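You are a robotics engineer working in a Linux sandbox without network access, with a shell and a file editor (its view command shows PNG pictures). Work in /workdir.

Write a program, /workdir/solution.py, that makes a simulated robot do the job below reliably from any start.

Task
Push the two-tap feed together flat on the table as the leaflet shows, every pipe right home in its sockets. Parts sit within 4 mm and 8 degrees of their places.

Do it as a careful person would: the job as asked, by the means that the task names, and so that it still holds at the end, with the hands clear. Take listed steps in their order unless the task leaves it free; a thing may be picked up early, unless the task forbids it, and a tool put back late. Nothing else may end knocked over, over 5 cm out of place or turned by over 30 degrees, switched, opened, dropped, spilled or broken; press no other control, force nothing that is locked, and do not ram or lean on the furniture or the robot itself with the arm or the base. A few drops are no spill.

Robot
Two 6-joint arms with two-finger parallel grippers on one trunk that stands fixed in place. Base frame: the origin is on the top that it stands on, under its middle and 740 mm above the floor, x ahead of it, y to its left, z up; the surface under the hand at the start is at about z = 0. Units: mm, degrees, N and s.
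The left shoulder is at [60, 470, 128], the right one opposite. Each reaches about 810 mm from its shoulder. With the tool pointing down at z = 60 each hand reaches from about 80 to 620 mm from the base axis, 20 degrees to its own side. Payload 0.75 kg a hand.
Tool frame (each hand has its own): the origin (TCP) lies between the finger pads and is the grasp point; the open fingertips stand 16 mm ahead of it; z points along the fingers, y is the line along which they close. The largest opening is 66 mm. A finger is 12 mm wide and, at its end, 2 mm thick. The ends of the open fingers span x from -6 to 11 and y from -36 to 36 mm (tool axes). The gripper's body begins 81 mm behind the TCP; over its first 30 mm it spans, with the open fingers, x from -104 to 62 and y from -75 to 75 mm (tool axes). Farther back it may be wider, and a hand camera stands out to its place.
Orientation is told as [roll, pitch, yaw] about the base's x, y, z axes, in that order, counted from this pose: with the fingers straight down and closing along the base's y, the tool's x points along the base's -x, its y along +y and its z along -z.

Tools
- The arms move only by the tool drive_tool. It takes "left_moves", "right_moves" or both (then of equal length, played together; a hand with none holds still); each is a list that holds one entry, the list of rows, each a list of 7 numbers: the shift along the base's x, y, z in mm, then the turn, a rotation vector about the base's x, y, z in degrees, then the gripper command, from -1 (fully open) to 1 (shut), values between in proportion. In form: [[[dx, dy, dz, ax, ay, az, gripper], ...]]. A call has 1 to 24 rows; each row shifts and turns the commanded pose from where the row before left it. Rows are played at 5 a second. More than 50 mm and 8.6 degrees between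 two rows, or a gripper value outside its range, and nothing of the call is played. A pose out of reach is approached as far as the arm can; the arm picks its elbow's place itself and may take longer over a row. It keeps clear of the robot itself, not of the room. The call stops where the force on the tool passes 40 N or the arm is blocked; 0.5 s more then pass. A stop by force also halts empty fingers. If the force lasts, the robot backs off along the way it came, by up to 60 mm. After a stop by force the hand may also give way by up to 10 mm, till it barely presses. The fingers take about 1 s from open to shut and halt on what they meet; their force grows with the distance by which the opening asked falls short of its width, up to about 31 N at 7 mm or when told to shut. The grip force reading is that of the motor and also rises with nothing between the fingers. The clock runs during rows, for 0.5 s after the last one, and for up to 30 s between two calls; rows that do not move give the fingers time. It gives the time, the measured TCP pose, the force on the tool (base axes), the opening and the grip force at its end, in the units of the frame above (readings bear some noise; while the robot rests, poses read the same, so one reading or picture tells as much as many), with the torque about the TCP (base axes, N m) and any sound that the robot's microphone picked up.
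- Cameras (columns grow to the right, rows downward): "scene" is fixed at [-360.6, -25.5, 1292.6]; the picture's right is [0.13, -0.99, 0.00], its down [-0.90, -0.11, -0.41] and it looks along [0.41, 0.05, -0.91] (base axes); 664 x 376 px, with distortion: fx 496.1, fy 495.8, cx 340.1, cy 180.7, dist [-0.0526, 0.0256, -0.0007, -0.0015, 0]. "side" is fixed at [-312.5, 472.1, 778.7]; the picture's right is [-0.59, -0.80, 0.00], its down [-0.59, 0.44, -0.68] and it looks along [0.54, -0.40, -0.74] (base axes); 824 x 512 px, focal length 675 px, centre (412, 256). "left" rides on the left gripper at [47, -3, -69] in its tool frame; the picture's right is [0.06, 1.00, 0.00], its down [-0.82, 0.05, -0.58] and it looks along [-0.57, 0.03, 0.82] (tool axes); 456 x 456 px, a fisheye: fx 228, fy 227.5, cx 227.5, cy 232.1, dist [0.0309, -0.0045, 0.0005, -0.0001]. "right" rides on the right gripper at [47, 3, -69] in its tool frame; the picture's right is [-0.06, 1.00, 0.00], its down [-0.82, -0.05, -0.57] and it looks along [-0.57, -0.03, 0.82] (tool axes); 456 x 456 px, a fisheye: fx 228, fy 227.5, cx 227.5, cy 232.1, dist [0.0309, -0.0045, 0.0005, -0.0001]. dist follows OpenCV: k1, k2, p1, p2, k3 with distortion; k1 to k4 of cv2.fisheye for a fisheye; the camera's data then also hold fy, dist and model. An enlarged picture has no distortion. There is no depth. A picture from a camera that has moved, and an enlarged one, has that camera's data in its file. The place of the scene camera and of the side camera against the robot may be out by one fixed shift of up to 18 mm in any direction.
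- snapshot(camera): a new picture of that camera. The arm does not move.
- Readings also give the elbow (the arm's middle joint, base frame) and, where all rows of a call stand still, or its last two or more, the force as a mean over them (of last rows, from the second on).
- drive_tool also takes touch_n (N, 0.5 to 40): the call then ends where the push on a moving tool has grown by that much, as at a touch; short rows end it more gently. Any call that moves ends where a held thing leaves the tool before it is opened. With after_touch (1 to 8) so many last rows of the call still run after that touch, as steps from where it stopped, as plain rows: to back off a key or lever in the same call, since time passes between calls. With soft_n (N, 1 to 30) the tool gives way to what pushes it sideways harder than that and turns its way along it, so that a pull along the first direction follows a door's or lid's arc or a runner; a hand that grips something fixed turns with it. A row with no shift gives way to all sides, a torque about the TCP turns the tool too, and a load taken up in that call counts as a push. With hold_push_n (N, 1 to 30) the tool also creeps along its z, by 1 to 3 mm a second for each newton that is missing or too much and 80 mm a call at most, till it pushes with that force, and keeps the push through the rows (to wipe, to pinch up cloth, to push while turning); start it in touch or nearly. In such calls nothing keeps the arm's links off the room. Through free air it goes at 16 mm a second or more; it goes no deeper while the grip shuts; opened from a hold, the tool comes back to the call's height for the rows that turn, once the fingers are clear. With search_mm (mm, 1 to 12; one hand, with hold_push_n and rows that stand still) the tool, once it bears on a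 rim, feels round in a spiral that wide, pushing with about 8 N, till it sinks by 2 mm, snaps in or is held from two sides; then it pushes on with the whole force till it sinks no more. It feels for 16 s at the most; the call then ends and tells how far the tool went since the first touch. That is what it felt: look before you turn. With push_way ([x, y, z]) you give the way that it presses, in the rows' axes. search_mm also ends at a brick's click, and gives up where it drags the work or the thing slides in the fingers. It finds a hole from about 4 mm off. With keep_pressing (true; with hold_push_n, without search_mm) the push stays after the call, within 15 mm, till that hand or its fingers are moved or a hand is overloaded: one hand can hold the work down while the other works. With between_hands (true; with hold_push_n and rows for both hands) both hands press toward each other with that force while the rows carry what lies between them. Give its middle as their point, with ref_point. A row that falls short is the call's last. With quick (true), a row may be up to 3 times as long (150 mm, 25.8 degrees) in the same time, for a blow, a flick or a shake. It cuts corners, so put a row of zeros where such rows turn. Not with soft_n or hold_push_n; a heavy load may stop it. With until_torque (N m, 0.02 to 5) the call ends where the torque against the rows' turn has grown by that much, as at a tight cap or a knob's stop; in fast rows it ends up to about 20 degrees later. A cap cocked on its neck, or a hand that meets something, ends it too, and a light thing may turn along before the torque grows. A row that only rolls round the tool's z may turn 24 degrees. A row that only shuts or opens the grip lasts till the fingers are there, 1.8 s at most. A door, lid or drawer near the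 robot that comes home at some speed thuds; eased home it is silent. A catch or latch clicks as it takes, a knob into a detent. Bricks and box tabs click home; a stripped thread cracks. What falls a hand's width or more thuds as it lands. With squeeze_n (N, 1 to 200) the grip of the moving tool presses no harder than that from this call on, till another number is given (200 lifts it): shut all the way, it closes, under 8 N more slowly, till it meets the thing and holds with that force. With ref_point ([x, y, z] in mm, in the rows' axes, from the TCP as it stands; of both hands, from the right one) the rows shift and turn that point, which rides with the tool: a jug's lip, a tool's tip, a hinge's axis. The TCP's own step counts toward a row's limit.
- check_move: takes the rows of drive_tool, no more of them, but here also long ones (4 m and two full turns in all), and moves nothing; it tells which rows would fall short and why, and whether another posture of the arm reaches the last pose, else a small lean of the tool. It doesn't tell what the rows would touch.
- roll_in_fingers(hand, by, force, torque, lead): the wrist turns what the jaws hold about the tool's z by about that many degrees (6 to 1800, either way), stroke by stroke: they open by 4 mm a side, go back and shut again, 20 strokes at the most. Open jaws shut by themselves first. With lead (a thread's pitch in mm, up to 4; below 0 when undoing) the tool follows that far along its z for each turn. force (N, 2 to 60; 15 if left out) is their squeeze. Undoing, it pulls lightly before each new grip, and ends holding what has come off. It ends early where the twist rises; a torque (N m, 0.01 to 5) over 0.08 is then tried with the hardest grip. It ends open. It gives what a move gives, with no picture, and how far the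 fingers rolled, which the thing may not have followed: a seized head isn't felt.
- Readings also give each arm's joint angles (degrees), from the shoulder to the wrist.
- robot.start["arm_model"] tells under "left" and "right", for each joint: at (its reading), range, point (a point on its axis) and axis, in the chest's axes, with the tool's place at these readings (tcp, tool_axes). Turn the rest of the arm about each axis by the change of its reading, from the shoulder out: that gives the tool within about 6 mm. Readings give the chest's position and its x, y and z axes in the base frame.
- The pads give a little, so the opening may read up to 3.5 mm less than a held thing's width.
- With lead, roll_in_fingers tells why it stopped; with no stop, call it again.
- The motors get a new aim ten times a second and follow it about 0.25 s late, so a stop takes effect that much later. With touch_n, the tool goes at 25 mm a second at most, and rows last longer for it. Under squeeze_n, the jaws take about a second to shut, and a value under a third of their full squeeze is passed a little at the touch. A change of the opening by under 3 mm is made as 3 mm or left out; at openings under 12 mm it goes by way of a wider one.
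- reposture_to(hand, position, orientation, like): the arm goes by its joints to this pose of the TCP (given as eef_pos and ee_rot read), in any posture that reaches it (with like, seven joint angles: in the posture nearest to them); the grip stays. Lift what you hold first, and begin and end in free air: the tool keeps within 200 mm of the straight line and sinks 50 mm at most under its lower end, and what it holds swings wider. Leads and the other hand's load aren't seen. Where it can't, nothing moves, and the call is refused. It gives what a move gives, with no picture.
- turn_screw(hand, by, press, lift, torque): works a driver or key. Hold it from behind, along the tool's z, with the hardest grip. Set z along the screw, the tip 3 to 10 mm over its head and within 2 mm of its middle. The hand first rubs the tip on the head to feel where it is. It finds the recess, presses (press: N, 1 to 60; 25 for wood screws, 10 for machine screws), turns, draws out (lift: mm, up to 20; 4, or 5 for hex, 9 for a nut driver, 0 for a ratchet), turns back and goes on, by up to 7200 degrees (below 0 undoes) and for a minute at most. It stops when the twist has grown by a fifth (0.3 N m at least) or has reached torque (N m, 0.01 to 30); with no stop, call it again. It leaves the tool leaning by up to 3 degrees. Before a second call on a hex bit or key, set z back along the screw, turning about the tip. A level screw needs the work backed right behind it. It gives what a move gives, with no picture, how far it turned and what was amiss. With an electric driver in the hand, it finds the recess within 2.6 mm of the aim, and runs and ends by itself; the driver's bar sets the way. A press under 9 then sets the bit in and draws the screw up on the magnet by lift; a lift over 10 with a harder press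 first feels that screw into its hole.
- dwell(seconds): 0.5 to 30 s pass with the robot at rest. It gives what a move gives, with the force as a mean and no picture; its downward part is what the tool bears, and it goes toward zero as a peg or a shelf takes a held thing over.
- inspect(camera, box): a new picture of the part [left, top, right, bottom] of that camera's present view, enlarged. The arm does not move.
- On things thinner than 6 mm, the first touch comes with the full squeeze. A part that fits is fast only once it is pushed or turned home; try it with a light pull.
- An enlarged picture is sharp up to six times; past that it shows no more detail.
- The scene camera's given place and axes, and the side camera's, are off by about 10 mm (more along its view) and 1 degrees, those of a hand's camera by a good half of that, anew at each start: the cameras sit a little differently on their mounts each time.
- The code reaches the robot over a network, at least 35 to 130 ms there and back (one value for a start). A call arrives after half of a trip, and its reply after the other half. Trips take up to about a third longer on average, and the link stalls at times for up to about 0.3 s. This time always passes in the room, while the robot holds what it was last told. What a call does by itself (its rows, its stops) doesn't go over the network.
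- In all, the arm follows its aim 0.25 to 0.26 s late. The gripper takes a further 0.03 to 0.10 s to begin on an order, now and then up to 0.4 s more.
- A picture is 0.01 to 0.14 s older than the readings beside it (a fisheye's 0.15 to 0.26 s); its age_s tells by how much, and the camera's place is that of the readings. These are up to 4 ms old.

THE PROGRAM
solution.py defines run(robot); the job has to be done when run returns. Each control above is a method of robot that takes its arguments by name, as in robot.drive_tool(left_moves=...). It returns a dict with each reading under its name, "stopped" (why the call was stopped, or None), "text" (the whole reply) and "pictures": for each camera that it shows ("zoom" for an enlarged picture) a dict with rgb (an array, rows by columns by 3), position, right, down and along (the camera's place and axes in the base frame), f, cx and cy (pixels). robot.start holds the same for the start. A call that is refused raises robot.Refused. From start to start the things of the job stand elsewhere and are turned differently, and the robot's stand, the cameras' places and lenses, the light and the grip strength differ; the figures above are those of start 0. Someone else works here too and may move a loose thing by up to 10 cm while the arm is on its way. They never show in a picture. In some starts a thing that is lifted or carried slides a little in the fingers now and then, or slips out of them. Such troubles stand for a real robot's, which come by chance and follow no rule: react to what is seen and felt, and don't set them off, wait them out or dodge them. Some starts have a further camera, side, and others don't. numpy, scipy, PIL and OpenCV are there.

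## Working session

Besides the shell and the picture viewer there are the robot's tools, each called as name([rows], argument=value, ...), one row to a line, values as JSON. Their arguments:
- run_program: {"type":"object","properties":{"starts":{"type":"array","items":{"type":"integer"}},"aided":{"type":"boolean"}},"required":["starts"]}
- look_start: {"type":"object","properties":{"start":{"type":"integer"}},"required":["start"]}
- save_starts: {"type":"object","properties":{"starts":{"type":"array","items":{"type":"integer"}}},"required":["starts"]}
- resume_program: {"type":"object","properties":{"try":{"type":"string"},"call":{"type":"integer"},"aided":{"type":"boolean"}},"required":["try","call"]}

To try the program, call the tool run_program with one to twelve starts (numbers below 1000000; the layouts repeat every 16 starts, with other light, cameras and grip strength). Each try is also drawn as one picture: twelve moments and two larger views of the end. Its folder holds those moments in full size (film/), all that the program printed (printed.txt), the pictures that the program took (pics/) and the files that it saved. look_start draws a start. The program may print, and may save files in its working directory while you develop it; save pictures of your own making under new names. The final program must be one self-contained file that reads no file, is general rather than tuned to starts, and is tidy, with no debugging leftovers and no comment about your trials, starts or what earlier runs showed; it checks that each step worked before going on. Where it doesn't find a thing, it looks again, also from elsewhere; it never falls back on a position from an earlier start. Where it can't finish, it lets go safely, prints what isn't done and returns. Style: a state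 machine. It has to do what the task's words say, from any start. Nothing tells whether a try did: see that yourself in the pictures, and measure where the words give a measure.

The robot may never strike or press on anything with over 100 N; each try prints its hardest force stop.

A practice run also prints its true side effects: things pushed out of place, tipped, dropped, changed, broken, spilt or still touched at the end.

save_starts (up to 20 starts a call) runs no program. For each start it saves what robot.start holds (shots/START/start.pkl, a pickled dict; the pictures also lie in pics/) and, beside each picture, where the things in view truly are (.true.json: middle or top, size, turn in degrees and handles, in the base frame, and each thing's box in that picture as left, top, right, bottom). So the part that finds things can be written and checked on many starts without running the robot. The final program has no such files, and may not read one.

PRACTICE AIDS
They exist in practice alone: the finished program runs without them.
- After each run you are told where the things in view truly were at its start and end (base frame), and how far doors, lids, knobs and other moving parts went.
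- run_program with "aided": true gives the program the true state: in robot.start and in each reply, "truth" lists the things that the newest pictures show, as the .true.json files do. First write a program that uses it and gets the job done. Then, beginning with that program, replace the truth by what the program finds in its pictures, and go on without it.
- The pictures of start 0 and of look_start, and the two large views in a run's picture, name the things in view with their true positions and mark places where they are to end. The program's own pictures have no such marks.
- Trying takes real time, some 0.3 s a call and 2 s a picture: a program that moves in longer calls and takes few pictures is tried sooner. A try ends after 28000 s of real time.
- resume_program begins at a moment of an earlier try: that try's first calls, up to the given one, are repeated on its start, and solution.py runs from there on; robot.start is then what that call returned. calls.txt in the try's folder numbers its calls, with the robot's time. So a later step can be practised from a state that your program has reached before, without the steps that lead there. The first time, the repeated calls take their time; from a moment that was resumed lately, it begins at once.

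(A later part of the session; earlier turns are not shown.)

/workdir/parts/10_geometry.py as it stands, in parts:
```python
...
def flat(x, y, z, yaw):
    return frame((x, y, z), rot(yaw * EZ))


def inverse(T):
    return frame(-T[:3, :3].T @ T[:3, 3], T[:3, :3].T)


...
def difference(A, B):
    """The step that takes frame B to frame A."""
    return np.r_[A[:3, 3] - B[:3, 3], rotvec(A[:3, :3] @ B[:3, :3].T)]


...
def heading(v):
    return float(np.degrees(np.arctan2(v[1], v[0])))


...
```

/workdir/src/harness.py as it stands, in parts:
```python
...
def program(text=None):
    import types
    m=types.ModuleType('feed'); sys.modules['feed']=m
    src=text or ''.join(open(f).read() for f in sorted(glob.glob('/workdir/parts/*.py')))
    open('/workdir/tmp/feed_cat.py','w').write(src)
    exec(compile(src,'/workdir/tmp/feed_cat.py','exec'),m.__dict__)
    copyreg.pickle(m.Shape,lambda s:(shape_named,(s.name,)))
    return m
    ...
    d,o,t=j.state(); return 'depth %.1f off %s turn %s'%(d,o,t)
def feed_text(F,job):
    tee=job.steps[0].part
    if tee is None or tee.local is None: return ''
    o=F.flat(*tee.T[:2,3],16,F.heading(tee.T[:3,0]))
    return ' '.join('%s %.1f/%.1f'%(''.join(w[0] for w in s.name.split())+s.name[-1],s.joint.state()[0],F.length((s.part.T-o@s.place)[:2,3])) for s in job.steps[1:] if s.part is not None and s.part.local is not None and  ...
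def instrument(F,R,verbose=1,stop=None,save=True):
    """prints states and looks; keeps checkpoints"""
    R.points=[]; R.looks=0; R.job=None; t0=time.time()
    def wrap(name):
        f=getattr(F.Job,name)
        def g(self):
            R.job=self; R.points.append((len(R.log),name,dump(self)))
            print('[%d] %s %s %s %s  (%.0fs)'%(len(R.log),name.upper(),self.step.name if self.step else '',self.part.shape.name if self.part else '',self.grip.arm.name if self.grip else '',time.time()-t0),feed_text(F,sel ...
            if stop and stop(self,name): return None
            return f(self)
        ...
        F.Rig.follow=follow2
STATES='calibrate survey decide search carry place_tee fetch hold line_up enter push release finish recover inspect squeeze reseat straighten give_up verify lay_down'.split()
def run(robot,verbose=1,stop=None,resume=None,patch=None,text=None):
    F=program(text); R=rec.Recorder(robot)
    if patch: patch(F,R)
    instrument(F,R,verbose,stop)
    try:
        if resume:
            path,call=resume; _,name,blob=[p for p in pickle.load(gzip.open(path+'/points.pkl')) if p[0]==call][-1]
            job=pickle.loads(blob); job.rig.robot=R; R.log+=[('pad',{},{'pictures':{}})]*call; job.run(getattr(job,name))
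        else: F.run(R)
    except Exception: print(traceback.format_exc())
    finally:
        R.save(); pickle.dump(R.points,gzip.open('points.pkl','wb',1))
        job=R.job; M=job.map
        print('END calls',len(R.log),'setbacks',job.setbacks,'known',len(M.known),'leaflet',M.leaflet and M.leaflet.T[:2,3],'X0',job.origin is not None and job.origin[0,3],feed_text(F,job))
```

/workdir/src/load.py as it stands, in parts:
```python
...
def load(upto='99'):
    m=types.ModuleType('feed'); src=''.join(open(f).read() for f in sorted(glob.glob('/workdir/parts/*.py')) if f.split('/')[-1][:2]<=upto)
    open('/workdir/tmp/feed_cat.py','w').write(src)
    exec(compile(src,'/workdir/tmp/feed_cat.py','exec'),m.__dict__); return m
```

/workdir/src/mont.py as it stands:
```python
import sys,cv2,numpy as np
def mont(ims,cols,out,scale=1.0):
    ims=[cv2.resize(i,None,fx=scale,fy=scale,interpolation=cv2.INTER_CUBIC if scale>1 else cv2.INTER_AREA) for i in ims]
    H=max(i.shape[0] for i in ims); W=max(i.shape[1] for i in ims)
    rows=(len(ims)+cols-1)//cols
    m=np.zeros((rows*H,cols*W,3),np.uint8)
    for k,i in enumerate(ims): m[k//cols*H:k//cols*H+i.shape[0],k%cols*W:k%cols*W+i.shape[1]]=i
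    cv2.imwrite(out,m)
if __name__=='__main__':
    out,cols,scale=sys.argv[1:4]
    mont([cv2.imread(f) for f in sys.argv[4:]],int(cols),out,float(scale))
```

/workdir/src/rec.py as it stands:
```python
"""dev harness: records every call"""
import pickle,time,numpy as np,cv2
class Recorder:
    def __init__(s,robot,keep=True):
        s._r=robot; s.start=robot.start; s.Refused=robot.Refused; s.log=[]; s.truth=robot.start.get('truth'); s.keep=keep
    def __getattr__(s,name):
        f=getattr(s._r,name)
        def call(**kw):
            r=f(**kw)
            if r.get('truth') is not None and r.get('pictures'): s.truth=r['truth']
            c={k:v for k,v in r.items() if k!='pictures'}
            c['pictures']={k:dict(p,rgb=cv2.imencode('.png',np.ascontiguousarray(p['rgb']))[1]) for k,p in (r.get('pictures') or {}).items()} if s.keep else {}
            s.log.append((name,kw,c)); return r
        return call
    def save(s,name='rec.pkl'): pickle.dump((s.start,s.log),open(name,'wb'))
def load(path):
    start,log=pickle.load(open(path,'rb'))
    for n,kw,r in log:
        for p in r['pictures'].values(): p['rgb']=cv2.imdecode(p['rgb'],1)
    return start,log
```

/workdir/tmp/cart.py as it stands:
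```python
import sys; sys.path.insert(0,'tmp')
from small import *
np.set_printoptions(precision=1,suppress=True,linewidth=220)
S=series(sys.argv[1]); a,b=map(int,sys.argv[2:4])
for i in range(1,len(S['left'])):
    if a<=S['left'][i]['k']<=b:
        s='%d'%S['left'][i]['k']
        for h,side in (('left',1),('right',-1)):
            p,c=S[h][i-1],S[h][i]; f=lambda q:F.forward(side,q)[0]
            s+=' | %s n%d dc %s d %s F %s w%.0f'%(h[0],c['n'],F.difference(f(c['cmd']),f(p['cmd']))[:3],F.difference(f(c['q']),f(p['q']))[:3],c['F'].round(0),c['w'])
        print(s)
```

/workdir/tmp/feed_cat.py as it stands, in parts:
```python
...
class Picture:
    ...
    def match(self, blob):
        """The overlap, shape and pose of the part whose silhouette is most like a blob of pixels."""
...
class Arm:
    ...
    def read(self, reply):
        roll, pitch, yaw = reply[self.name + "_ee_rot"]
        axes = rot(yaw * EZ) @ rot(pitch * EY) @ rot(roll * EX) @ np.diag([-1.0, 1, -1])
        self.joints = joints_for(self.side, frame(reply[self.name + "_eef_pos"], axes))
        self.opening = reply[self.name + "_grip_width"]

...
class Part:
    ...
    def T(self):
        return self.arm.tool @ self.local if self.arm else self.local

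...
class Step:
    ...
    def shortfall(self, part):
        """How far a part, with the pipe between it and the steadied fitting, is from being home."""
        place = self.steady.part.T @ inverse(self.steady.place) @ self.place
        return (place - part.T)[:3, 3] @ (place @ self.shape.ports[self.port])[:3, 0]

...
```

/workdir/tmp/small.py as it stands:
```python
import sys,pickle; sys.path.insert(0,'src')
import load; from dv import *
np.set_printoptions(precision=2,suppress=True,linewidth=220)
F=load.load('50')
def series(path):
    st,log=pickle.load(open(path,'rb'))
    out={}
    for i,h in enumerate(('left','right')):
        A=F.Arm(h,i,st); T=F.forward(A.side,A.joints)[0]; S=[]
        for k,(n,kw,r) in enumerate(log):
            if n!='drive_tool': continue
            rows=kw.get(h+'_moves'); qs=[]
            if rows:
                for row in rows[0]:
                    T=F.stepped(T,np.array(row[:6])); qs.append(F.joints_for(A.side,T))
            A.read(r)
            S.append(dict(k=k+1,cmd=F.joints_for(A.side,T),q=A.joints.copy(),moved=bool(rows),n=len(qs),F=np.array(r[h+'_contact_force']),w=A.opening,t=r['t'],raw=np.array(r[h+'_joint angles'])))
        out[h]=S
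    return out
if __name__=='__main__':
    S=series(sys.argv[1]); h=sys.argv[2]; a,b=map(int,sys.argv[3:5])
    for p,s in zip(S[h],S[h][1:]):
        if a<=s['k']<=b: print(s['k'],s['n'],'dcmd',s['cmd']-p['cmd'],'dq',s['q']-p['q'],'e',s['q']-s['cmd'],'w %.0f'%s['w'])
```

```bash
cd /workdir; tail -5 runs/016_start0/printed.txt | cut -c1-300; tail -3 runs/016_start0/calls.txt | cut -c1-200; python - <<'E'
import pickle
st,log=pickle.load(open('runs/016_start0/rec.pkl','rb'))
r=[r for n,k,r in log if n=='snapshot'][-8]; print(r.keys()); print(r['truth'][:3])
E
cat > src/judge.py <<'E'
"""measures a finished feed from true centres"""
import numpy as np,itertools
IDEAL={'feed tee':[(0,15.5)],'long pipe':[(-68,0),(68,0)],'feed elbow':[(-121.5,-15.5),(121.5,-15.5)],'short pipe':[(-137,-54),(137,-54),(0,54)],'brass-ended socket':[(-137,-85),(137,-85)]}
def judge(things):
    g={n:[t for t in things if t['name']==n] for n in IDEAL}
    if any(len(g[n])!=len(IDEAL[n]) for n in g): return 'incomplete truth '+str({n:len(v) for n,v in g.items()})
    tee=g['feed tee'][0]; a=np.radians(tee['yaw']); R=np.array([[np.cos(a),-np.sin(a)],[np.sin(a),np.cos(a)]])
    P,Q,N=[],[],[]
    for n in IDEAL:
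        loc=[(np.array(t['centre'][:2])-tee['centre'][:2])@R+(0,15.5) for t in g[n]]
        best=min(itertools.permutations(loc),key=lambda p:np.abs(np.array(p)-IDEAL[n]).sum())
        P+=best; Q+=IDEAL[n]; N+=[n.split()[-1][:2] if 'pipe' not in n else n[0]+'p']*len(best)
    P,Q=np.array(P),np.array(Q,float); e=P-Q
    p,q=P-P.mean(0),Q-Q.mean(0); th=np.arctan2((q[:,0]*p[:,1]-q[:,1]*p[:,0]).sum(),(p*q).sum())
    f=p-q@np.array([[np.cos(th),np.sin(th)],[-np.sin(th),np.cos(th)]])
    z=max(t['centre'][2] for v in g.values() for t in v),min(t['centre'][2] for v in g.values() for t in v)
    return 'TRUE tee-frame max %.1f best-fit max %.1f z %s | '%(np.hypot(*e.T).max(),np.hypot(*f.T).max(),z)+' '.join('%s(%.1f,%.1f)'%(n,*x) for n,x in zip(N[1:],e[1:]))
E
python - <<'E'
s=open('/workdir/src/harness.py').read()
a=s.index('def feed_text'); b=s.index('def instrument')
s=s[:a]+'''def feed_text(F,job):
    tee=job.steps[0].part
    if tee is None or tee.local is None: return ''
    o=F.flat(*tee.T[:2,3],16,F.heading(tee.T[:3,0])); out='tee %s %.1f '%(o[:2,3],F.heading(o[:3,0]))
    for s in job.steps[1:]:
        if s.part is not None and s.part.local is not None and (not s.shape.is_pipe or not any(c.parent is s and c.part for c in job.steps)):
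            d=F.difference(F.inverse(o)@s.part.T,s.place); out+=' %s %.1f(%.1f,%.1f,%.1f)'%(''.join(w[0] for w in s.name.split()),s.shortfall(s.part),d[0],d[1],d[5])
    return out
'''+s[b:]
s=s.replace("name in('decide','finish','inspect')","name in('decide','finish','nudge')")
s=s.replace("STATES='calibrate survey decide search carry place_tee fetch hold line_up enter push release finish recover inspect squeeze reseat straighten give_up verify lay_down'","STATES='calibrate survey decide search clear relay carry fetch hold line_up enter push release finish recover inspect nudge lay_down'")
s=s.replace("    F=program(text); R=rec.Recorder(robot)\n","    F=program(text); R=rec.Recorder(robot); out=sys.stdout; sys.stdout=open('log.txt','w'); t0=time.time()\n")
a=s.index("        print('END calls'")
s=s[:a]+'''        line='END %ds calls %d setbacks %d nudges %d known %d %s'%(time.time()-t0,len(R.log),job.setbacks,job.nudges,len(M.known),feed_text(F,job)); print(line)
        if R.truth:
            import judge; things=[]
            for cam in [c for c in('scene','side','left','right') if c in robot.start['pictures'] or c=='scene']:
                things+=[t for t in robot.snapshot(camera=cam)['truth'] if not any(t['centre']==u['centre'] for u in things)]
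            print(judge.judge(things))
        sys.stdout.close(); sys.stdout=out
        L=[l for l in open('log.txt').read().split('\\n') if l and l[0] not in '[ ']
        print('\\n'.join(l[:260] for l in (L if len(L)<9 else L[:4]+['...']+L[-4:])))
'''
open('/workdir/src/harness.py','w').write(s)
E
grep -n "Recorder\|_r" src/harness.py | head
```

```text
     move 462 l n=1 miss [ 0.6 -0.1  5.  -0.  -0.1  0.2] F [-5.  12.8  6.6]
     move 463 l n=1 miss [ 0.5 -0.4  5.3 -0.7  0.  -0. ] F [-1.   6.7 14.5]
     move 464 l n=1 miss [ 0.5 -0.3  5.1 -0.5 -0.3  0.4] F [-4.1 14.4 12.7]
Setback: the fingers did not get down to the socket
END calls 464 setbacks 1 known 10 leaflet [448.  76.] X0 163.1446676681834 llpe 27.2/1.0 rlpe 26.4/1.7 lew 27.1/2.1 rew 25.8/3.9 lspe 28.6/3.2 rspe 27.9/3.4
462 565.4 s drive_tool
463 566.3 s drive_tool
464 567.3 s drive_tool
dict_keys(['stopped', 'text', 'taken', 'truth', 'pictures'])
[{'name': 'feed tee', 'centre': [176.0, 6.0, 16.0], 'size': [92.0, 63.0, 32.0], 'yaw': -92.0, 'tilt': 0, 'foot_top_z': [0.0, 32.0]}, {'name': 'long pipe', 'centre': [158.0, -62.0, 16.0], 'size': [26.0, 26.0, 100.0], 'yaw': 179.0, 'tilt': 90, 'foot_top_z': [0.0, 32.0]}, {'name': 'feed elbow', 'centre': [150.0, 129.0, 16.0], 'size': [63.0, 63.0, 32.0], 'yaw': 178.0, 'tilt': 0, 'foot_top_z': [0.0, 32.0]}]
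65:    F=program(text); R=rec.Recorder(robot); out=sys.stdout; sys.stdout=open('log.txt','w'); t0=time.time()
```

run_program(starts=[0,4], aided=true)

```text
start 0: the program ran to its end; ended at 829 s after 699 calls; force stops 1, the hardest at 40 N; side effects: none; picture: runs/017_start0/film.png
truly, at the start (base frame, mm): feed tee middle [64.0, 223.0, 16.0], turned -48.0 degrees; long pipe middle [350.0, 149.0, 13.0], turned -107.0 degrees; feed elbow middle [363.0, 329.0, 16.0], turned -63.0 degrees; short pipe middle [262.0, -229.0, 13.0], turned -74.0 degrees; brass-ended socket middle [248.0, -142.0, 16.0], turned -98.0 degrees; long pipe middle [233.0, 259.0, 13.0], turned -115.0 degrees; feed elbow middle [299.0, 60.0, 16.0], turned 11.0 degrees; short pipe middle [363.0, -237.0, 13.0], turned -126.0 degrees; brass-ended socket middle [107.0, -290.0, 16.0], turned -109.0 degrees; short pipe middle [164.0, -86.0, 13.0], turned -172.0 degrees; folding rule middle [538.0, 420.0, 17.0], turned -78.0 degrees; two-tap feed leaflet middle [535.0, 70.0, 133.0], turned -91.0 degrees
truly, at the end (base frame, mm): feed tee middle [279.0, -185.0, 26.0], turned -2.0 degrees; long pipe middle [164.0, 58.0, 13.0], turned 91.0 degrees; feed elbow middle [192.0, -167.0, 16.0], turned -26.0 degrees; short pipe middle [322.0, 139.0, 13.0], turned -93.0 degrees; brass-ended socket middle [250.0, -215.0, 16.0], turned -119.0 degrees; long pipe middle [202.0, -110.0, 15.0], turned 154.0 degrees; feed elbow middle [244.0, -111.0, 16.0], turned 106.0 degrees; short pipe middle [189.0, -249.0, 15.0], turned 3.0 degrees; brass-ended socket middle [149.0, -252.0, 16.0], turned -80.0 degrees; short pipe middle [219.0, -198.0, 16.0], turned -58.0 degrees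; two-tap feed leaflet middle [535.0, 70.0, 133.0], turned -91.0 degrees; folding rule middle [538.0, 420.0, 17.0], turned -78.0 degrees
Setback: a move was cut short: stopped in row 6 (right hand): the force on the tool passed its limit at 40 N (the readings are from after the stop); the commanded pose is now the measured one
Traceback (most recent call last):
ValueError: min() iterable argument is empty
END 970s calls 695 setbacks 1 nudges 0 known 10 tee [206.1 -89.5] -89.2  le -6.6(6.6,12.2,-6.3) re -85.0(-85.0,-16.6,-8.2) ls -11.3(-0.8,23.9,-4.6) rs 5.2(-96.3,-21.0,-5.8)
TRUE tee-frame max 288.5 best-fit max 213.0 z (26.0, 13.0) | lp(-55.4,254.3) lp(-147.6,87.8) el(33.9,46.0) el(-159.1,103.7) sp(49.3,2.4) sp(-196.5,54.4) sp(31.7,286.8) so(9.4,29.0) so(-164.9,69.5)

start 4: the program ran to its end; ended at 1329 s after 1013 calls; force stops 0; side effects: none; picture: runs/017_start4/film.png
truly, at the start (base frame, mm): feed tee middle [184.0, -274.0, 16.0], turned 163.0 degrees; long pipe middle [-12.0, -131.0, 13.0], turned 107.0 degrees; feed elbow middle [105.0, 89.0, 16.0], turned -17.0 degrees; short pipe middle [31.0, 183.0, 13.0], turned 115.0 degrees; brass-ended socket middle [169.0, 171.0, 16.0], turned 89.0 degrees; long pipe middle [42.0, -214.0, 13.0], turned 118.0 degrees; feed elbow middle [149.0, -24.0, 16.0], turned 145.0 degrees; short pipe middle [-122.0, 256.0, 13.0], turned 62.0 degrees; brass-ended socket middle [133.0, 260.0, 16.0], turned 89.0 degrees; short pipe middle [266.0, 192.0, 13.0], turned 54.0 degrees
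truly, at the end (base frame, mm): feed tee middle [230.0, -11.0, 16.0], turned -90.0 degrees; long pipe middle [215.0, 57.0, 16.0], turned 179.0 degrees; feed elbow middle [200.0, 110.0, 16.0], turned 180.0 degrees; short pipe middle [270.0, -11.0, 16.0], turned 90.0 degrees; brass-ended socket middle [117.0, 128.0, 16.0], turned 86.0 degrees; long pipe middle [215.0, -80.0, 16.0], turned 0.0 degrees; feed elbow middle [200.0, -133.0, 16.0], turned 91.0 degrees; short pipe middle [159.0, 126.0, 16.0], turned -92.0 degrees; brass-ended socket middle [125.0, -149.0, 16.0], turned 89.0 degrees; short pipe middle [161.0, -149.0, 16.0], turned 91.0 degrees
Setback: the short pipe is not clearly seen
Setback: the short pipe is not clearly seen
Setback: the socket is not clearly seen
Not done: the right socket is not right in its place
END 1435s calls 1009 setbacks 3 nudges 10 known 10 tee [212.9 -12.4] -90.6  le -0.7(0.7,1.4,-0.6) re -0.4(-0.4,0.4,0.4) ls 0.2(-1.2,1.2,-1.2) rs 4.1(0.5,-3.7,0.4) bp 0.8(-0.1,0.8,0.1)
TRUE tee-frame max 12.7 best-fit max 10.2 z (16.0, 16.0) | lp(0.0,0.5) lp(1.0,0.5) el(0.5,1.0) el(0.5,1.0) sp(0.0,-1.5) sp(1.0,0.5) sp(0.0,1.5) so(-2.0,-12.5) so(1.0,-4.5)
```

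```bash
cd /workdir; grep -v "^  " runs/017_start0/log.txt | cut -c1-190 | grep -n "DECIDE\|Setback\|RECOVER\|LAY\|SEARCH" | tail -22; grep -B14 -A3 "^Setback" runs/017_start0/log.txt | cut -c1-200; grep -A14 Traceback runs/017_start0/log.txt | tail -6
```

```text
3:[26] DECIDE     (25s) 
5:[50] DECIDE     (52s) 
8:[64] DECIDE tee short pipe right  (67s) 
10:[79] DECIDE tee tee left  (84s) 
17:[123] DECIDE left long pipe long pipe left  (127s) tee [152.2   0.3] -89.6  llp 0.6(-0.6,-0.4,0.4)
18:[123] RELAY right long pipe long pipe   (127s) 
20:[137] DECIDE right long pipe long pipe left  (139s) tee [151.5   0.9] -89.4  llp -0.2(0.2,0.2,-0.1)
27:[182] DECIDE right long pipe long pipe right  (183s) tee [153.5  -0.9] -89.3  llp 0.8(-0.8,-0.0,0.2) rlp 0.9(0.9,0.0,0.2)
36:[246] DECIDE left elbow elbow left  (252s) tee [153.4  -3.7] -89.3  rlp 0.4(0.4,-0.4,-0.3) le 1.1(-1.1,0.5,-0.5)
43:[292] DECIDE right elbow elbow right  (310s) tee [156.3  -1.8] -89.2  le -1.2(1.2,-1.1,0.3) re -0.5(-0.5,0.4,0.5)
58:[390] DECIDE left short pipe short pipe left  (443s) tee [159.4  -2.2] -89.9  le 1.8(-1.8,-1.4,0.8) re 0.5(0.5,-1.8,-0.6) lsp -0.7(-1.2,-0.7,0.6)
65:[432] DECIDE right short pipe short pipe right  (501s) tee [159.2  -0.5] -90.2  le 2.1(-2.1,-1.7,0.6) re 2.3(2.3,0.4,-0.3) lsp -0.2(-1.5,-1.6,0.6) rsp -0.4(1.7,0.7,-0.8)
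66:[432] RELAY left socket socket   (501s) 
68:[446] DECIDE left socket socket right  (517s) tee [159.2  -1.4] -90.1  le 2.0(-2.0,-0.7,0.3) re 1.4(1.4,0.4,-0.4) lsp 0.3(-1.8,-0.9,0.2) rsp -0.5(0.9,0.9,-0.5)
83:[577] DECIDE left socket socket left  (733s) tee [179.7  -5.9] -94.7  le 2.7(-2.8,0.1,0.3) re -2.4(-2.4,-0.3,0.9) rsp 0.8(-1.6,-1.0,1.0) ls 1.8(-1.3,-1.7,0.3)
90:[640] DECIDE right socket socket right  (860s) tee [197.6  -1.9] -90.8  le -1.2(1.2,0.1,-1.3) re -0.0(-0.0,-0.1,-0.5) ls 2.0(-1.2,-1.8,-2.2) rs 2.6(-1.2,-2.6,-1.9)
91:[640] RELAY branch pipe short pipe   (860s) 
93:[654] DECIDE branch pipe short pipe right  (876s) tee [197.5  -1.8] -90.7  le 0.5(-0.5,0.1,-1.0) re 0.2(0.2,-0.2,-0.4) ls 1.5(-2.4,-1.5,-1.4) rs 3.0(-1.0,-3.2,-1.1)
98:Setback: a move was cut short: stopped in row 6 (right hand): the force on the tool passed its limit at 40 N (the readings are from after the stop); the commanded pose is now the measured on
99:[685] RECOVER branch pipe short pipe right  (950s) 
100:[687] LAY_DOWN branch pipe short pipe right  (953s) 
101:[695] DECIDE branch pipe short pipe right  (971s) tee [206.1 -89.5] -89.2  le -6.6(6.6,12.2,-6.3) re -85.0(-85.0,-16.6,-8.2) ls -11.3(-0.8,23.9,-4.6) rs 5.2(-96.3,-21.0,-5.8)
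     move 667 r n=1 miss [ 1.6 -2.4  0.4 -0.5 -1.   0.3] F [0.7 0.4 2.6]
     move 668 r n=1 miss [ 1.3 -1.2 -1.8 -0.2 -0.3 -0.3] F [-1.9 -3.4  2. ]
     move 669 r n=1 miss [-0.   1.1  0.7 -0.   0.2 -0.1] F [ 0.4 -1.5 -3.1]
   look 672 r+r seen 8/0.18 depth 43.5 off [ 0.3 13.2  9.4] turn [ -0.4  13.9 -55.6] z 15.1 par 196/0.85 known 10
     move 673 r n=1 miss [-15.4   7.1  -2.7   6.5   5.7   4.7] F [-6.5 -8.6  0.5]
[673] LINE_UP branch pipe short pipe right  (912s) 
   look 675 r+r seen 22/0.29 depth 42.3 off [-12.1  -0.2   6.1] turn [ -5.5   7.9 -56.5] z 20.7 par 51/0.24 known 10
     move 676 r n=1 miss [-2.1 -4.  -4.2 -0.7  1.4 -1. ] F [1.5 6.3 3.4]
   look 678 r+r seen 8/0.11 depth 43.4 off [ -1.9 -13.7  -2. ] turn [  0.4  14.7 -55.3] z 21.3 par 21/0.08 known 10
     move 679 r n=1 miss [ 1.2 26.2  7.  -0.8 -1.5 -0.8] F [-0.7 10.7 -0.9]
   look 681 r+r seen 5/0.07 depth 40.6 off [ 9.8 -1.5  0. ] turn [ -2.3  15.  -55.2] z -0.4 par 17/0.07 known 10
     move 682 r n=1 miss [-1.2  1.4 26.6  1.1  0.2 -1.4] F [ 2.6  7.5 14.2]
   look 684 r+r seen 2/0.06 depth 41.2 off [2.4 9.6 4. ] turn [ -2.6  16.1 -54.9] z 16.0 par 13/0.05 known 10
[684] ENTER branch pipe short pipe right  (948s) 
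Setback: a move was cut short: stopped in row 6 (right hand): the force on the tool passed its limit at 40 N (the readings are from after the stop); the commanded pose is now the measured one
[685] RECOVER branch pipe short pipe right  (950s) 
[687] LAY_DOWN branch pipe short pipe right  (953s) 
     move 689 r n=3 miss [ 0.   2.4 -0.5 -0.6  1.3 -0.6] F [-0.3  0.7  1.2]
  File "/workdir/src/harness.py", line 38, in g
    return f(self)
  File "/workdir/tmp/feed_cat.py", line 1272, in decide
    self.grip, self.part = min(options, key=lambda option: (option[0] is None, -step.side * option[1].T[1, 3]))
                           ~~~^^^^^^^^^^^^^^^^^^^^^^^^^^^^^^^^^^^^^^^^^^^^^^^^^^^^^^^^^^^^^^^^^^^^^^^^^^^^^^^^^
ValueError: min() iterable argument is empty
```

View /workdir/runs/017_start0/film.png

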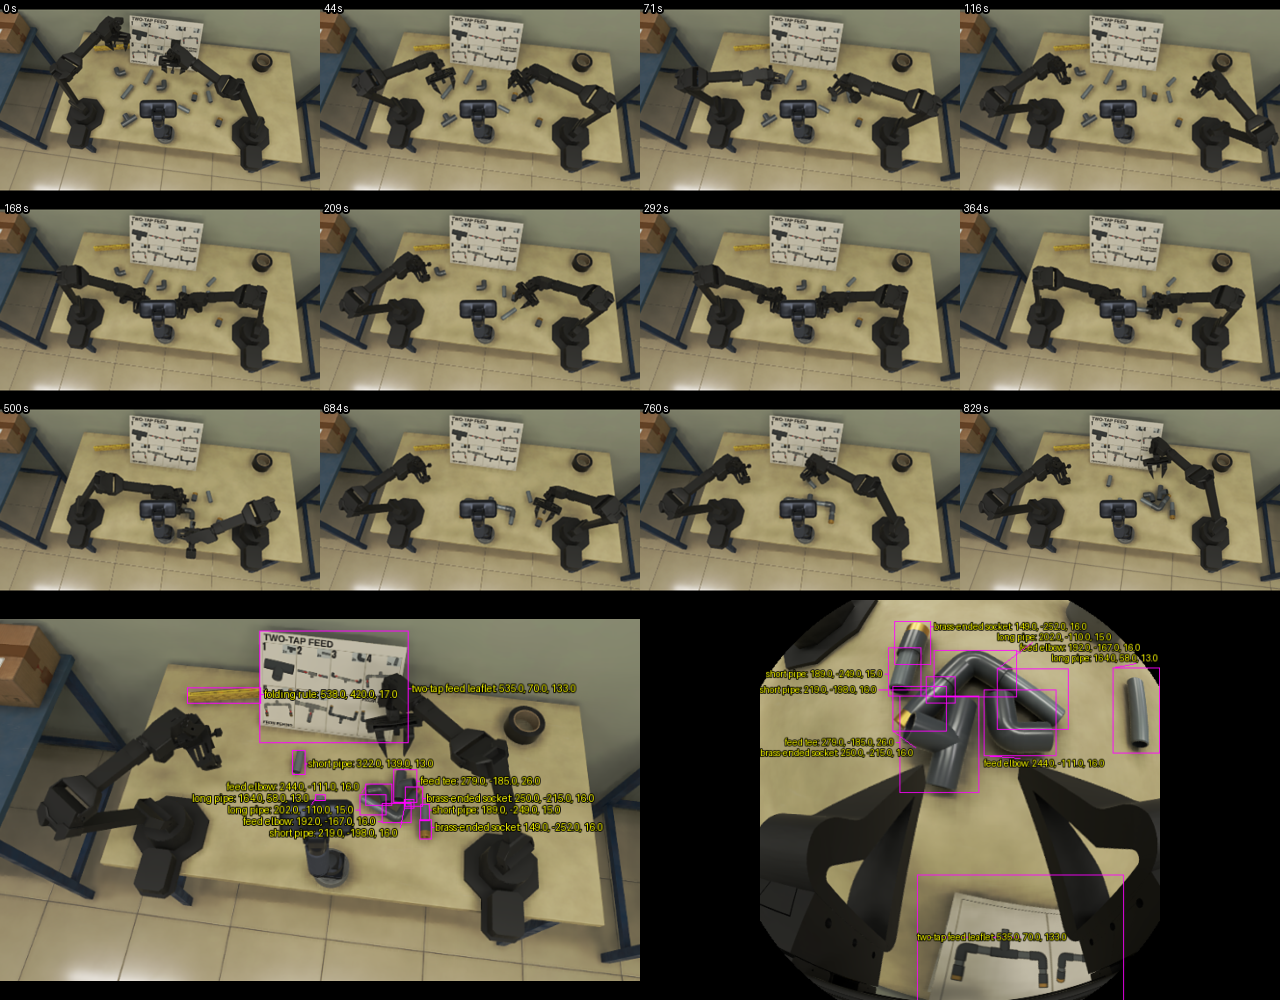

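```bash
cd /workdir; cat > src/show.sh <<'E'
#!/bin/bash
# show.sh run from to [m]: log lines between two call numbers (m: with moves)
python - "$@" <<'P'
import sys,re
run,a,b=sys.argv[1],int(sys.argv[2]),int(sys.argv[3]); m=len(sys.argv)>4; k=0
for l in open(f'/workdir/runs/{run}/log.txt'):
    g=re.match(r'\[(\d+)\]|\s+(?:look|move) (\d+)',l)
    if g: k=int(g.group(1) or g.group(2))
    if a<=k<=b and (m or 'move' not in l[:10]): print(re.sub(r'\s+',' ',l).replace('[ ','[').replace(' known 10','').strip()[:200])
P
E
chmod +x src/show.sh; src/show.sh 017_start0 446 640 | cut -c1-130
```

```text
look 446 r seen 74/0.86 err [2.6 -2.3 0. ]
[446] DECIDE left socket socket right (517s) tee [159.2 -1.4] -90.1 le 2.0(-2.0,-0.7,0.3) re 1.4(1.4,0.4,-0.4) lsp 0.3(-1.8,-0.9,0
[446] FETCH left socket socket left (517s)
look 450 l seen 74/0.88 err [2.4 -2.3 -0. ]
look 459 l seen 50/0.86 depth -43.5 off [2.6 5. 54. ] turn [0. 2.9 1.1] z 16.0 par 38/0.75
[459] HOLD left socket socket left (535s)
look 461 r seen 5/0.28 depth -43.8 off [2.8 3. 53.5] turn [-0. 3.2 0.8] z 15.8 par 46/0.98
look 468 l+r seen 52/0.90 depth -44.4 off [2.8 3.7 54. ] turn [-0. 3.5 0.7] z 15.4 par 68/0.70
look 473 l+r seen 53/0.91 depth -43.7 off [2.7 2.5 51. ] turn [-0. 3.3 0.9] z 18.4 par 64/0.66
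[474] LINE_UP left socket socket left (557s)
look 476 l+r seen 64/0.73 depth -12.2 off [0. 0.7 0. ] turn [0. 0.4 0.1] z 19.3 par 72/0.73
look 479 l+r seen 64/0.74 depth -5.3 off [0. 0.6 -0.3] turn [0. 0.1 -0.5] z 19.7 par 74/0.78
[479] ENTER left socket socket left (562s)
look 485 l+r seen 64/0.82 depth 1.6 off [0. 0.6 -1.9] turn [-0. -0.2 0.1] z 21.9 par 36/0.55
[487] LINE_UP left socket socket left (578s)
look 489 l+r seen 67/0.78 depth -6.4 off [-0. 0.2 -0.5] turn [-0. 0.5 0.9] z 22.6 par 79/0.82
look 493 l+r seen 64/0.78 depth -4.8 off [0. 2.5 -2. ] turn [-0. 0.1 0.4] z 23.4 par 75/0.79
look 496 l+r seen 64/0.76 depth -4.1 off [0. 2. -0.8] turn [0. 0. -0.6] z 23.8 par 70/0.76
look 499 l+r seen 67/0.78 depth -3.3 off [0. 0.5 -0.4] turn [0. -0.3 -0.1] z 23.9 par 62/0.74
[499] ENTER left socket socket left (594s)
look 505 l+r seen 58/0.73 depth 1.1 off [0. 1.3 -1.5] turn [-0. 0.1 0.1] z 25.4 par 36/0.55
[507] LINE_UP left socket socket left (608s)
look 509 l+r seen 67/0.78 depth -5.3 off [0. 1. -0.3] turn [0. 0.1 -0.3] z 25.8 par 69/0.73
look 513 l+r seen 67/0.80 depth -4.5 off [-0. 1. -0.1] turn [-0. 0.5 0.5] z 26.1 par 59/0.62
[513] ENTER left socket socket left (615s)
look 519 l+r seen 58/0.76 depth 1.3 off [0. 2. -1.7] turn [-0. 0.1 0.7] z 27.3 par 41/0.64
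[521] LINE_UP left socket socket left (631s)
look 523 l+r seen 65/0.75 depth -3.6 off [0. 0.6 0.1] turn [0. 0.3 -0.1] z 27.2 par 61/0.69
look 527 l+r seen 63/0.75 depth -5.2 off [0. 2.2 -0.8] turn [0. 0.2 -0.5] z 27.5 par 69/0.73
look 531 l+r seen 65/0.76 depth -5.2 off [0. 1.2 -0.9] turn [0. 0.3 -0.4] z 27.7 par 69/0.73
[531] ENTER left socket socket left (645s)
look 537 l+r seen 63/0.71 depth 2.8 off [-0. -0.7 0.4] turn [-0. -0.1 -0. ] z 28.3 par 35/0.57
[539] LINE_UP left socket socket left (661s)
look 541 l+r seen 67/0.76 depth -4.1 off [0. 0.6 0. ] turn [0. 0.4 -0.3] z 28.3 par 61/0.64
look 545 l+r seen 63/0.78 depth -4.5 off [0.1 2.9 -2.2] turn [-0. 0. 0.] z 28.5 par 67/0.71
look 549 l+r seen 67/0.79 depth -4.8 off [0. 1.1 -0.6] turn [0. 0.3 -0.2] z 28.6 par 66/0.69
[549] ENTER left socket socket left (674s)
look 555 l+r seen 62/0.70 depth 3.2 off [-0. -0.1 0.9] turn [-0. -0.3 0.4] z 29.3 par 37/0.62
[555] PUSH left socket socket left (686s)
look 560 l+r seen 69/0.61 depth 25.2 off [0. 0.1 -0.3] turn [-0. -0.3 0.1] z 29.7 par 16/0.64
look 564 l+r seen 73/0.65 depth 26.0 off [0. 0.2 -0.4] turn [-0. -0.2 0.2] z 30.0 par 14/0.54
look 568 l+r seen 75/0.68 depth 26.6 off [0. 0.3 -0.9] turn [-0. -0. 0.3] z 30.5 par 15/0.54
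look 572 l+r seen 71/0.66 depth 27.6 off [0.1 0.9 -1.1] turn [0. 0. -0.1] z 30.8 par 10/0.40
[572] RELEASE left socket socket left (726s)
look 577 l+r seen 70/0.38 err [2.7 -3.9 0.1]
[577] DECIDE left socket socket left (733s) tee [179.7 -5.9] -94.7 le 2.7(-2.8,0.1,0.3) re -2.4(-2.4,-0.3,0.9) rsp 0.8(-1.6,-1.0,1
[577] FETCH right socket socket right (733s)
look 582 r seen 57/0.66 err [1.9 -2.6 0. ]
look 591 r seen 54/0.90 depth -34.7 off [-0.5 -0.8 49.9] turn [0. 0.4 1.2] z 14.7 par 42/0.79
[591] HOLD right socket socket right (756s)
look 593 l seen 31/0.60 depth -35.7 off [-0.5 0.2 50.5] turn [-0. 0.1 1.6] z 15.1 par 44/0.90
look 600 r+l seen 54/0.90 depth -36.3 off [-0.3 2.9 49.5] turn [-0. -0.1 1.4] z 16.1 par 76/0.76
look 605 r+l seen 55/0.92 depth -34.1 off [-0.3 1.9 47.2] turn [-0. -0.4 1.4] z 18.3 par 85/0.84
[606] LINE_UP right socket socket right (781s)
look 608 r+l seen 61/0.62 depth -12.3 off [-0. -0.6 0.2] turn [0. 0.2 -0.1] z 19.6 par 82/0.80
look 612 r+l seen 55/0.54 depth -5.3 off [0.1 0.6 -0.6] turn [0. 0.3 -0.8] z 20.6 par 63/0.70
[612] ENTER right socket socket right (790s)
look 618 r+l seen 69/0.65 depth 3.1 off [0. 0.6 -1.6] turn [-0. -0.1 0.6] z 22.6 par 38/0.61
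[618] PUSH right socket socket right (805s)
look 623 r+l seen 86/0.69 depth 24.4 off [-0. -0.3 -0. ] turn [0. 0.2 -0.6] z 23.1 par 17/0.63
look 627 r+l seen 89/0.72 depth 26.2 off [0. 0.6 -0.9] turn [0. 0. -0.3] z 23.6 par 19/0.76
look 631 r+l seen 92/0.74 depth 27.1 off [-0. -0.4 -0.2] turn [0. 0.5 -0.7] z 23.9 par 12/0.50
look 635 r+l seen 97/0.79 depth 27.9 off [-0. -0.2 -0.7] turn [0. 0.4 -0.7] z 24.3 par 15/0.60
[635] RELEASE right socket socket right (853s)
look 640 l+r seen 129/0.69 err [1.1 -1.4 0. ]
[640] DECIDE right socket socket right (860s) tee [197.6 -1.9] -90.8 le -1.2(1.2,0.1,-1.3) re -0.0(-0.0,-0.1,-0.5) ls 2.0(-1.2,-1.
[640] RELAY branch pipe short pipe (860s)
[640] CARRY branch pipe short pipe right (861s)
```

```bash
cd /workdir; python tmp/cart.py runs/017_start0/rec.pkl 468 486 | cut -c1-150;python tmp/cart.py runs/017_start0/rec.pkl 549 572 | cut -c1-150; cd runs/017_start0/ov; python ../../../src/mont.py /workdir/tmp/a.png 2 1 0477_left.jpg 0478_right.jpg 0483_left.jpg 0484_right.jpg
```

```text
469 | l n0 dc [0. 0. 0.] d [-0.1 -0.1  0. ] F [-0.  2. -1.] w31 | r n2 dc [-0.1  2.2  6.3] d [-0.6 -1.5  0.5] F [ 0.  2. -1.] w31
470 | l n0 dc [0. 0. 0.] d [-0.  -0.1 -0.1] F [0. 1. 1.] w31 | r n2 dc [1.1 2.6 3.5] d [0.9 1.7 1.1] F [ 0.  2. -2.] w31
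471 | l n0 dc [0. 0. 0.] d [-0.1 -0.1  0. ] F [0. 2. 0.] w31 | r n2 dc [ 0.5 -1.4  1.4] d [-1.2  0.1  0.9] F [ 0.  2. -5.] w31
474 | l n5 dc [ 31.    0.9 -57.1] d [ 28.7  -0.7 -53.8] F [-1. -1.  1.] w31 | r n0 dc [0. 0. 0.] d [-0.   0.6  1.1] F [ 1.  2. -4.] w31
477 | l n3 dc [ 6.8 -1.3  6.4] d [ 6.8  0.9 -0.5] F [-3. -4. -2.] w31 | r n0 dc [0. 0. 0.] d [0.3 0.  0.7] F [ 0.  3. -4.] w31
480 | l n4 dc [ 4.2 -1.9 -3.3] d [ 5.3 -0.3  0.1] F [ 1.  4. -1.] w31 | r n0 dc [0. 0. 0.] d [0.  0.1 0.8] F [ 1.  3. -4.] w31
481 | l n2 dc [0.6 3.3 3.4] d [0.1 0.7 0.4] F [-1. -5. -2.] w31 | r n0 dc [0. 0. 0.] d [0.2 0.1 0.4] F [ 1.  3. -4.] w31
482 | l n4 dc [ 5.2 -1.5  0.7] d [ 3.  -0.9  0.3] F [-3. -5. -2.] w31 | r n0 dc [0. 0. 0.] d [ 2.4 -0.3  0.4] F [ 0.  3. -3.] w31
483 | l n4 dc [ 4.   0.5 -0.3] d [2.2 0.4 0.4] F [-3. -4. -1.] w31 | r n0 dc [0. 0. 0.] d [ 2.1 -0.2  0.4] F [ 2.  2. -4.] w31
486 | l n3 dc [-10.8  -0.   -2.8] d [-4.7  2.2  0.1] F [1. 5. 1.] w31 | r n0 dc [0. 0. 0.] d [-2.6  0.6  0.7] F [-0.  2. -3.] w31
550 | l n4 dc [ 5.5 -3.2  9.2] d [ 3.7 -0.5  2. ] F [-1. -0. -4.] w31 | r n0 dc [0. 0. 0.] d [0.  0.1 0.1] F [-0.  1. -2.] w31
551 | l n3 dc [ 3.1  4.3 -3.5] d [ 1.4  0.8 -0.5] F [-2. -5. -2.] w31 | r n0 dc [0. 0. 0.] d [0.  0.  0.1] F [ 1.  1. -2.] w31
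552 | l n3 dc [ 0.4 -4.3  2.5] d [ 1.6 -0.5  0.5] F [-0.  1. -3.] w31 | r n0 dc [0. 0. 0.] d [ 1.1 -0.1  0. ] F [ 0.  1. -3.] w31
553 | l n4 dc [ 7.5  4.1 -2.4] d [ 4.3 -0.4  0.4] F [-4. -5. -1.] w31 | r n0 dc [0. 0. 0.] d [ 3.2 -0.5 -0.1] F [ 3.  1. -3.] w31
556 | l n5 dc [17.2  1.1 -0.8] d [17.8  0.1  0.2] F [-3. -6. -2.] w31 | r n0 dc [0. 0. 0.] d [-2.8  0.3  0.4] F [ 1.  2. -3.] w31
557 | l n4 dc [ 8.4  0.8 -0.8] d [ 6.3 -0.1 -0.4] F [-4. -6.  0.] w31 | r n0 dc [0. 0. 0.] d [ 4.6 -0.9 -0.2] F [ 2.  2. -3.] w31
558 | l n2 dc [-3.5 -1.4 -1.7] d [ 0.4  0.3 -0.1] F [-1. -0.  1.] w31 | r n2 dc [ 7.6 -1.7  3. ] d [ 0.3 -0.  -0. ] F [ 0.  3. -5.] w31
561 | l n4 dc [10.2  2.2  2.1] d [6.4 0.5 0. ] F [-4. -6. -0.] w31 | r n0 dc [0. 0. 0.] d [ 5.7 -1.2  0. ] F [ 2.  6. -4.] w31
562 | l n2 dc [-3.4 -1.3 -2.2] d [ 0.1  0.1 -0.1] F [-0. -1.  2.] w31 | r n2 dc [ 6.1 -1.2  0. ] d [ 0.1  0.1 -0. ] F [ 1.  5. -5.] w31
565 | l n5 dc [12.8  1.5  2.6] d [7.8 0.1 0.3] F [-4. -7. -1.] w31 | r n0 dc [0. 0. 0.] d [ 7.3 -1.6  0.1] F [ 2.  5. -3.] w31
566 | l n2 dc [-5.  -1.2 -2.4] d [0.3 0.1 0. ] F [ 0. -2.  1.] w31 | r n2 dc [ 7.5 -1.5  0.1] d [ 0.2  0.  -0.1] F [ 1.  4. -4.] w31
569 | l n7 dc [17.   1.1  2.9] d [10.8 -0.1  0.2] F [-3. -6. -1.] w31 | r n0 dc [0. 0. 0.] d [ 9.3 -2.2  0.3] F [ 3.  5. -3.] w31
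570 | l n2 dc [-6.  -1.  -2.7] d [-0.   0.3 -0.1] F [ 1. -2. -0.] w31 | r n2 dc [ 9.5 -2.2  0.2] d [ 0.1  0.1 -0.1] F [ 1.  6. -4.] w31
```

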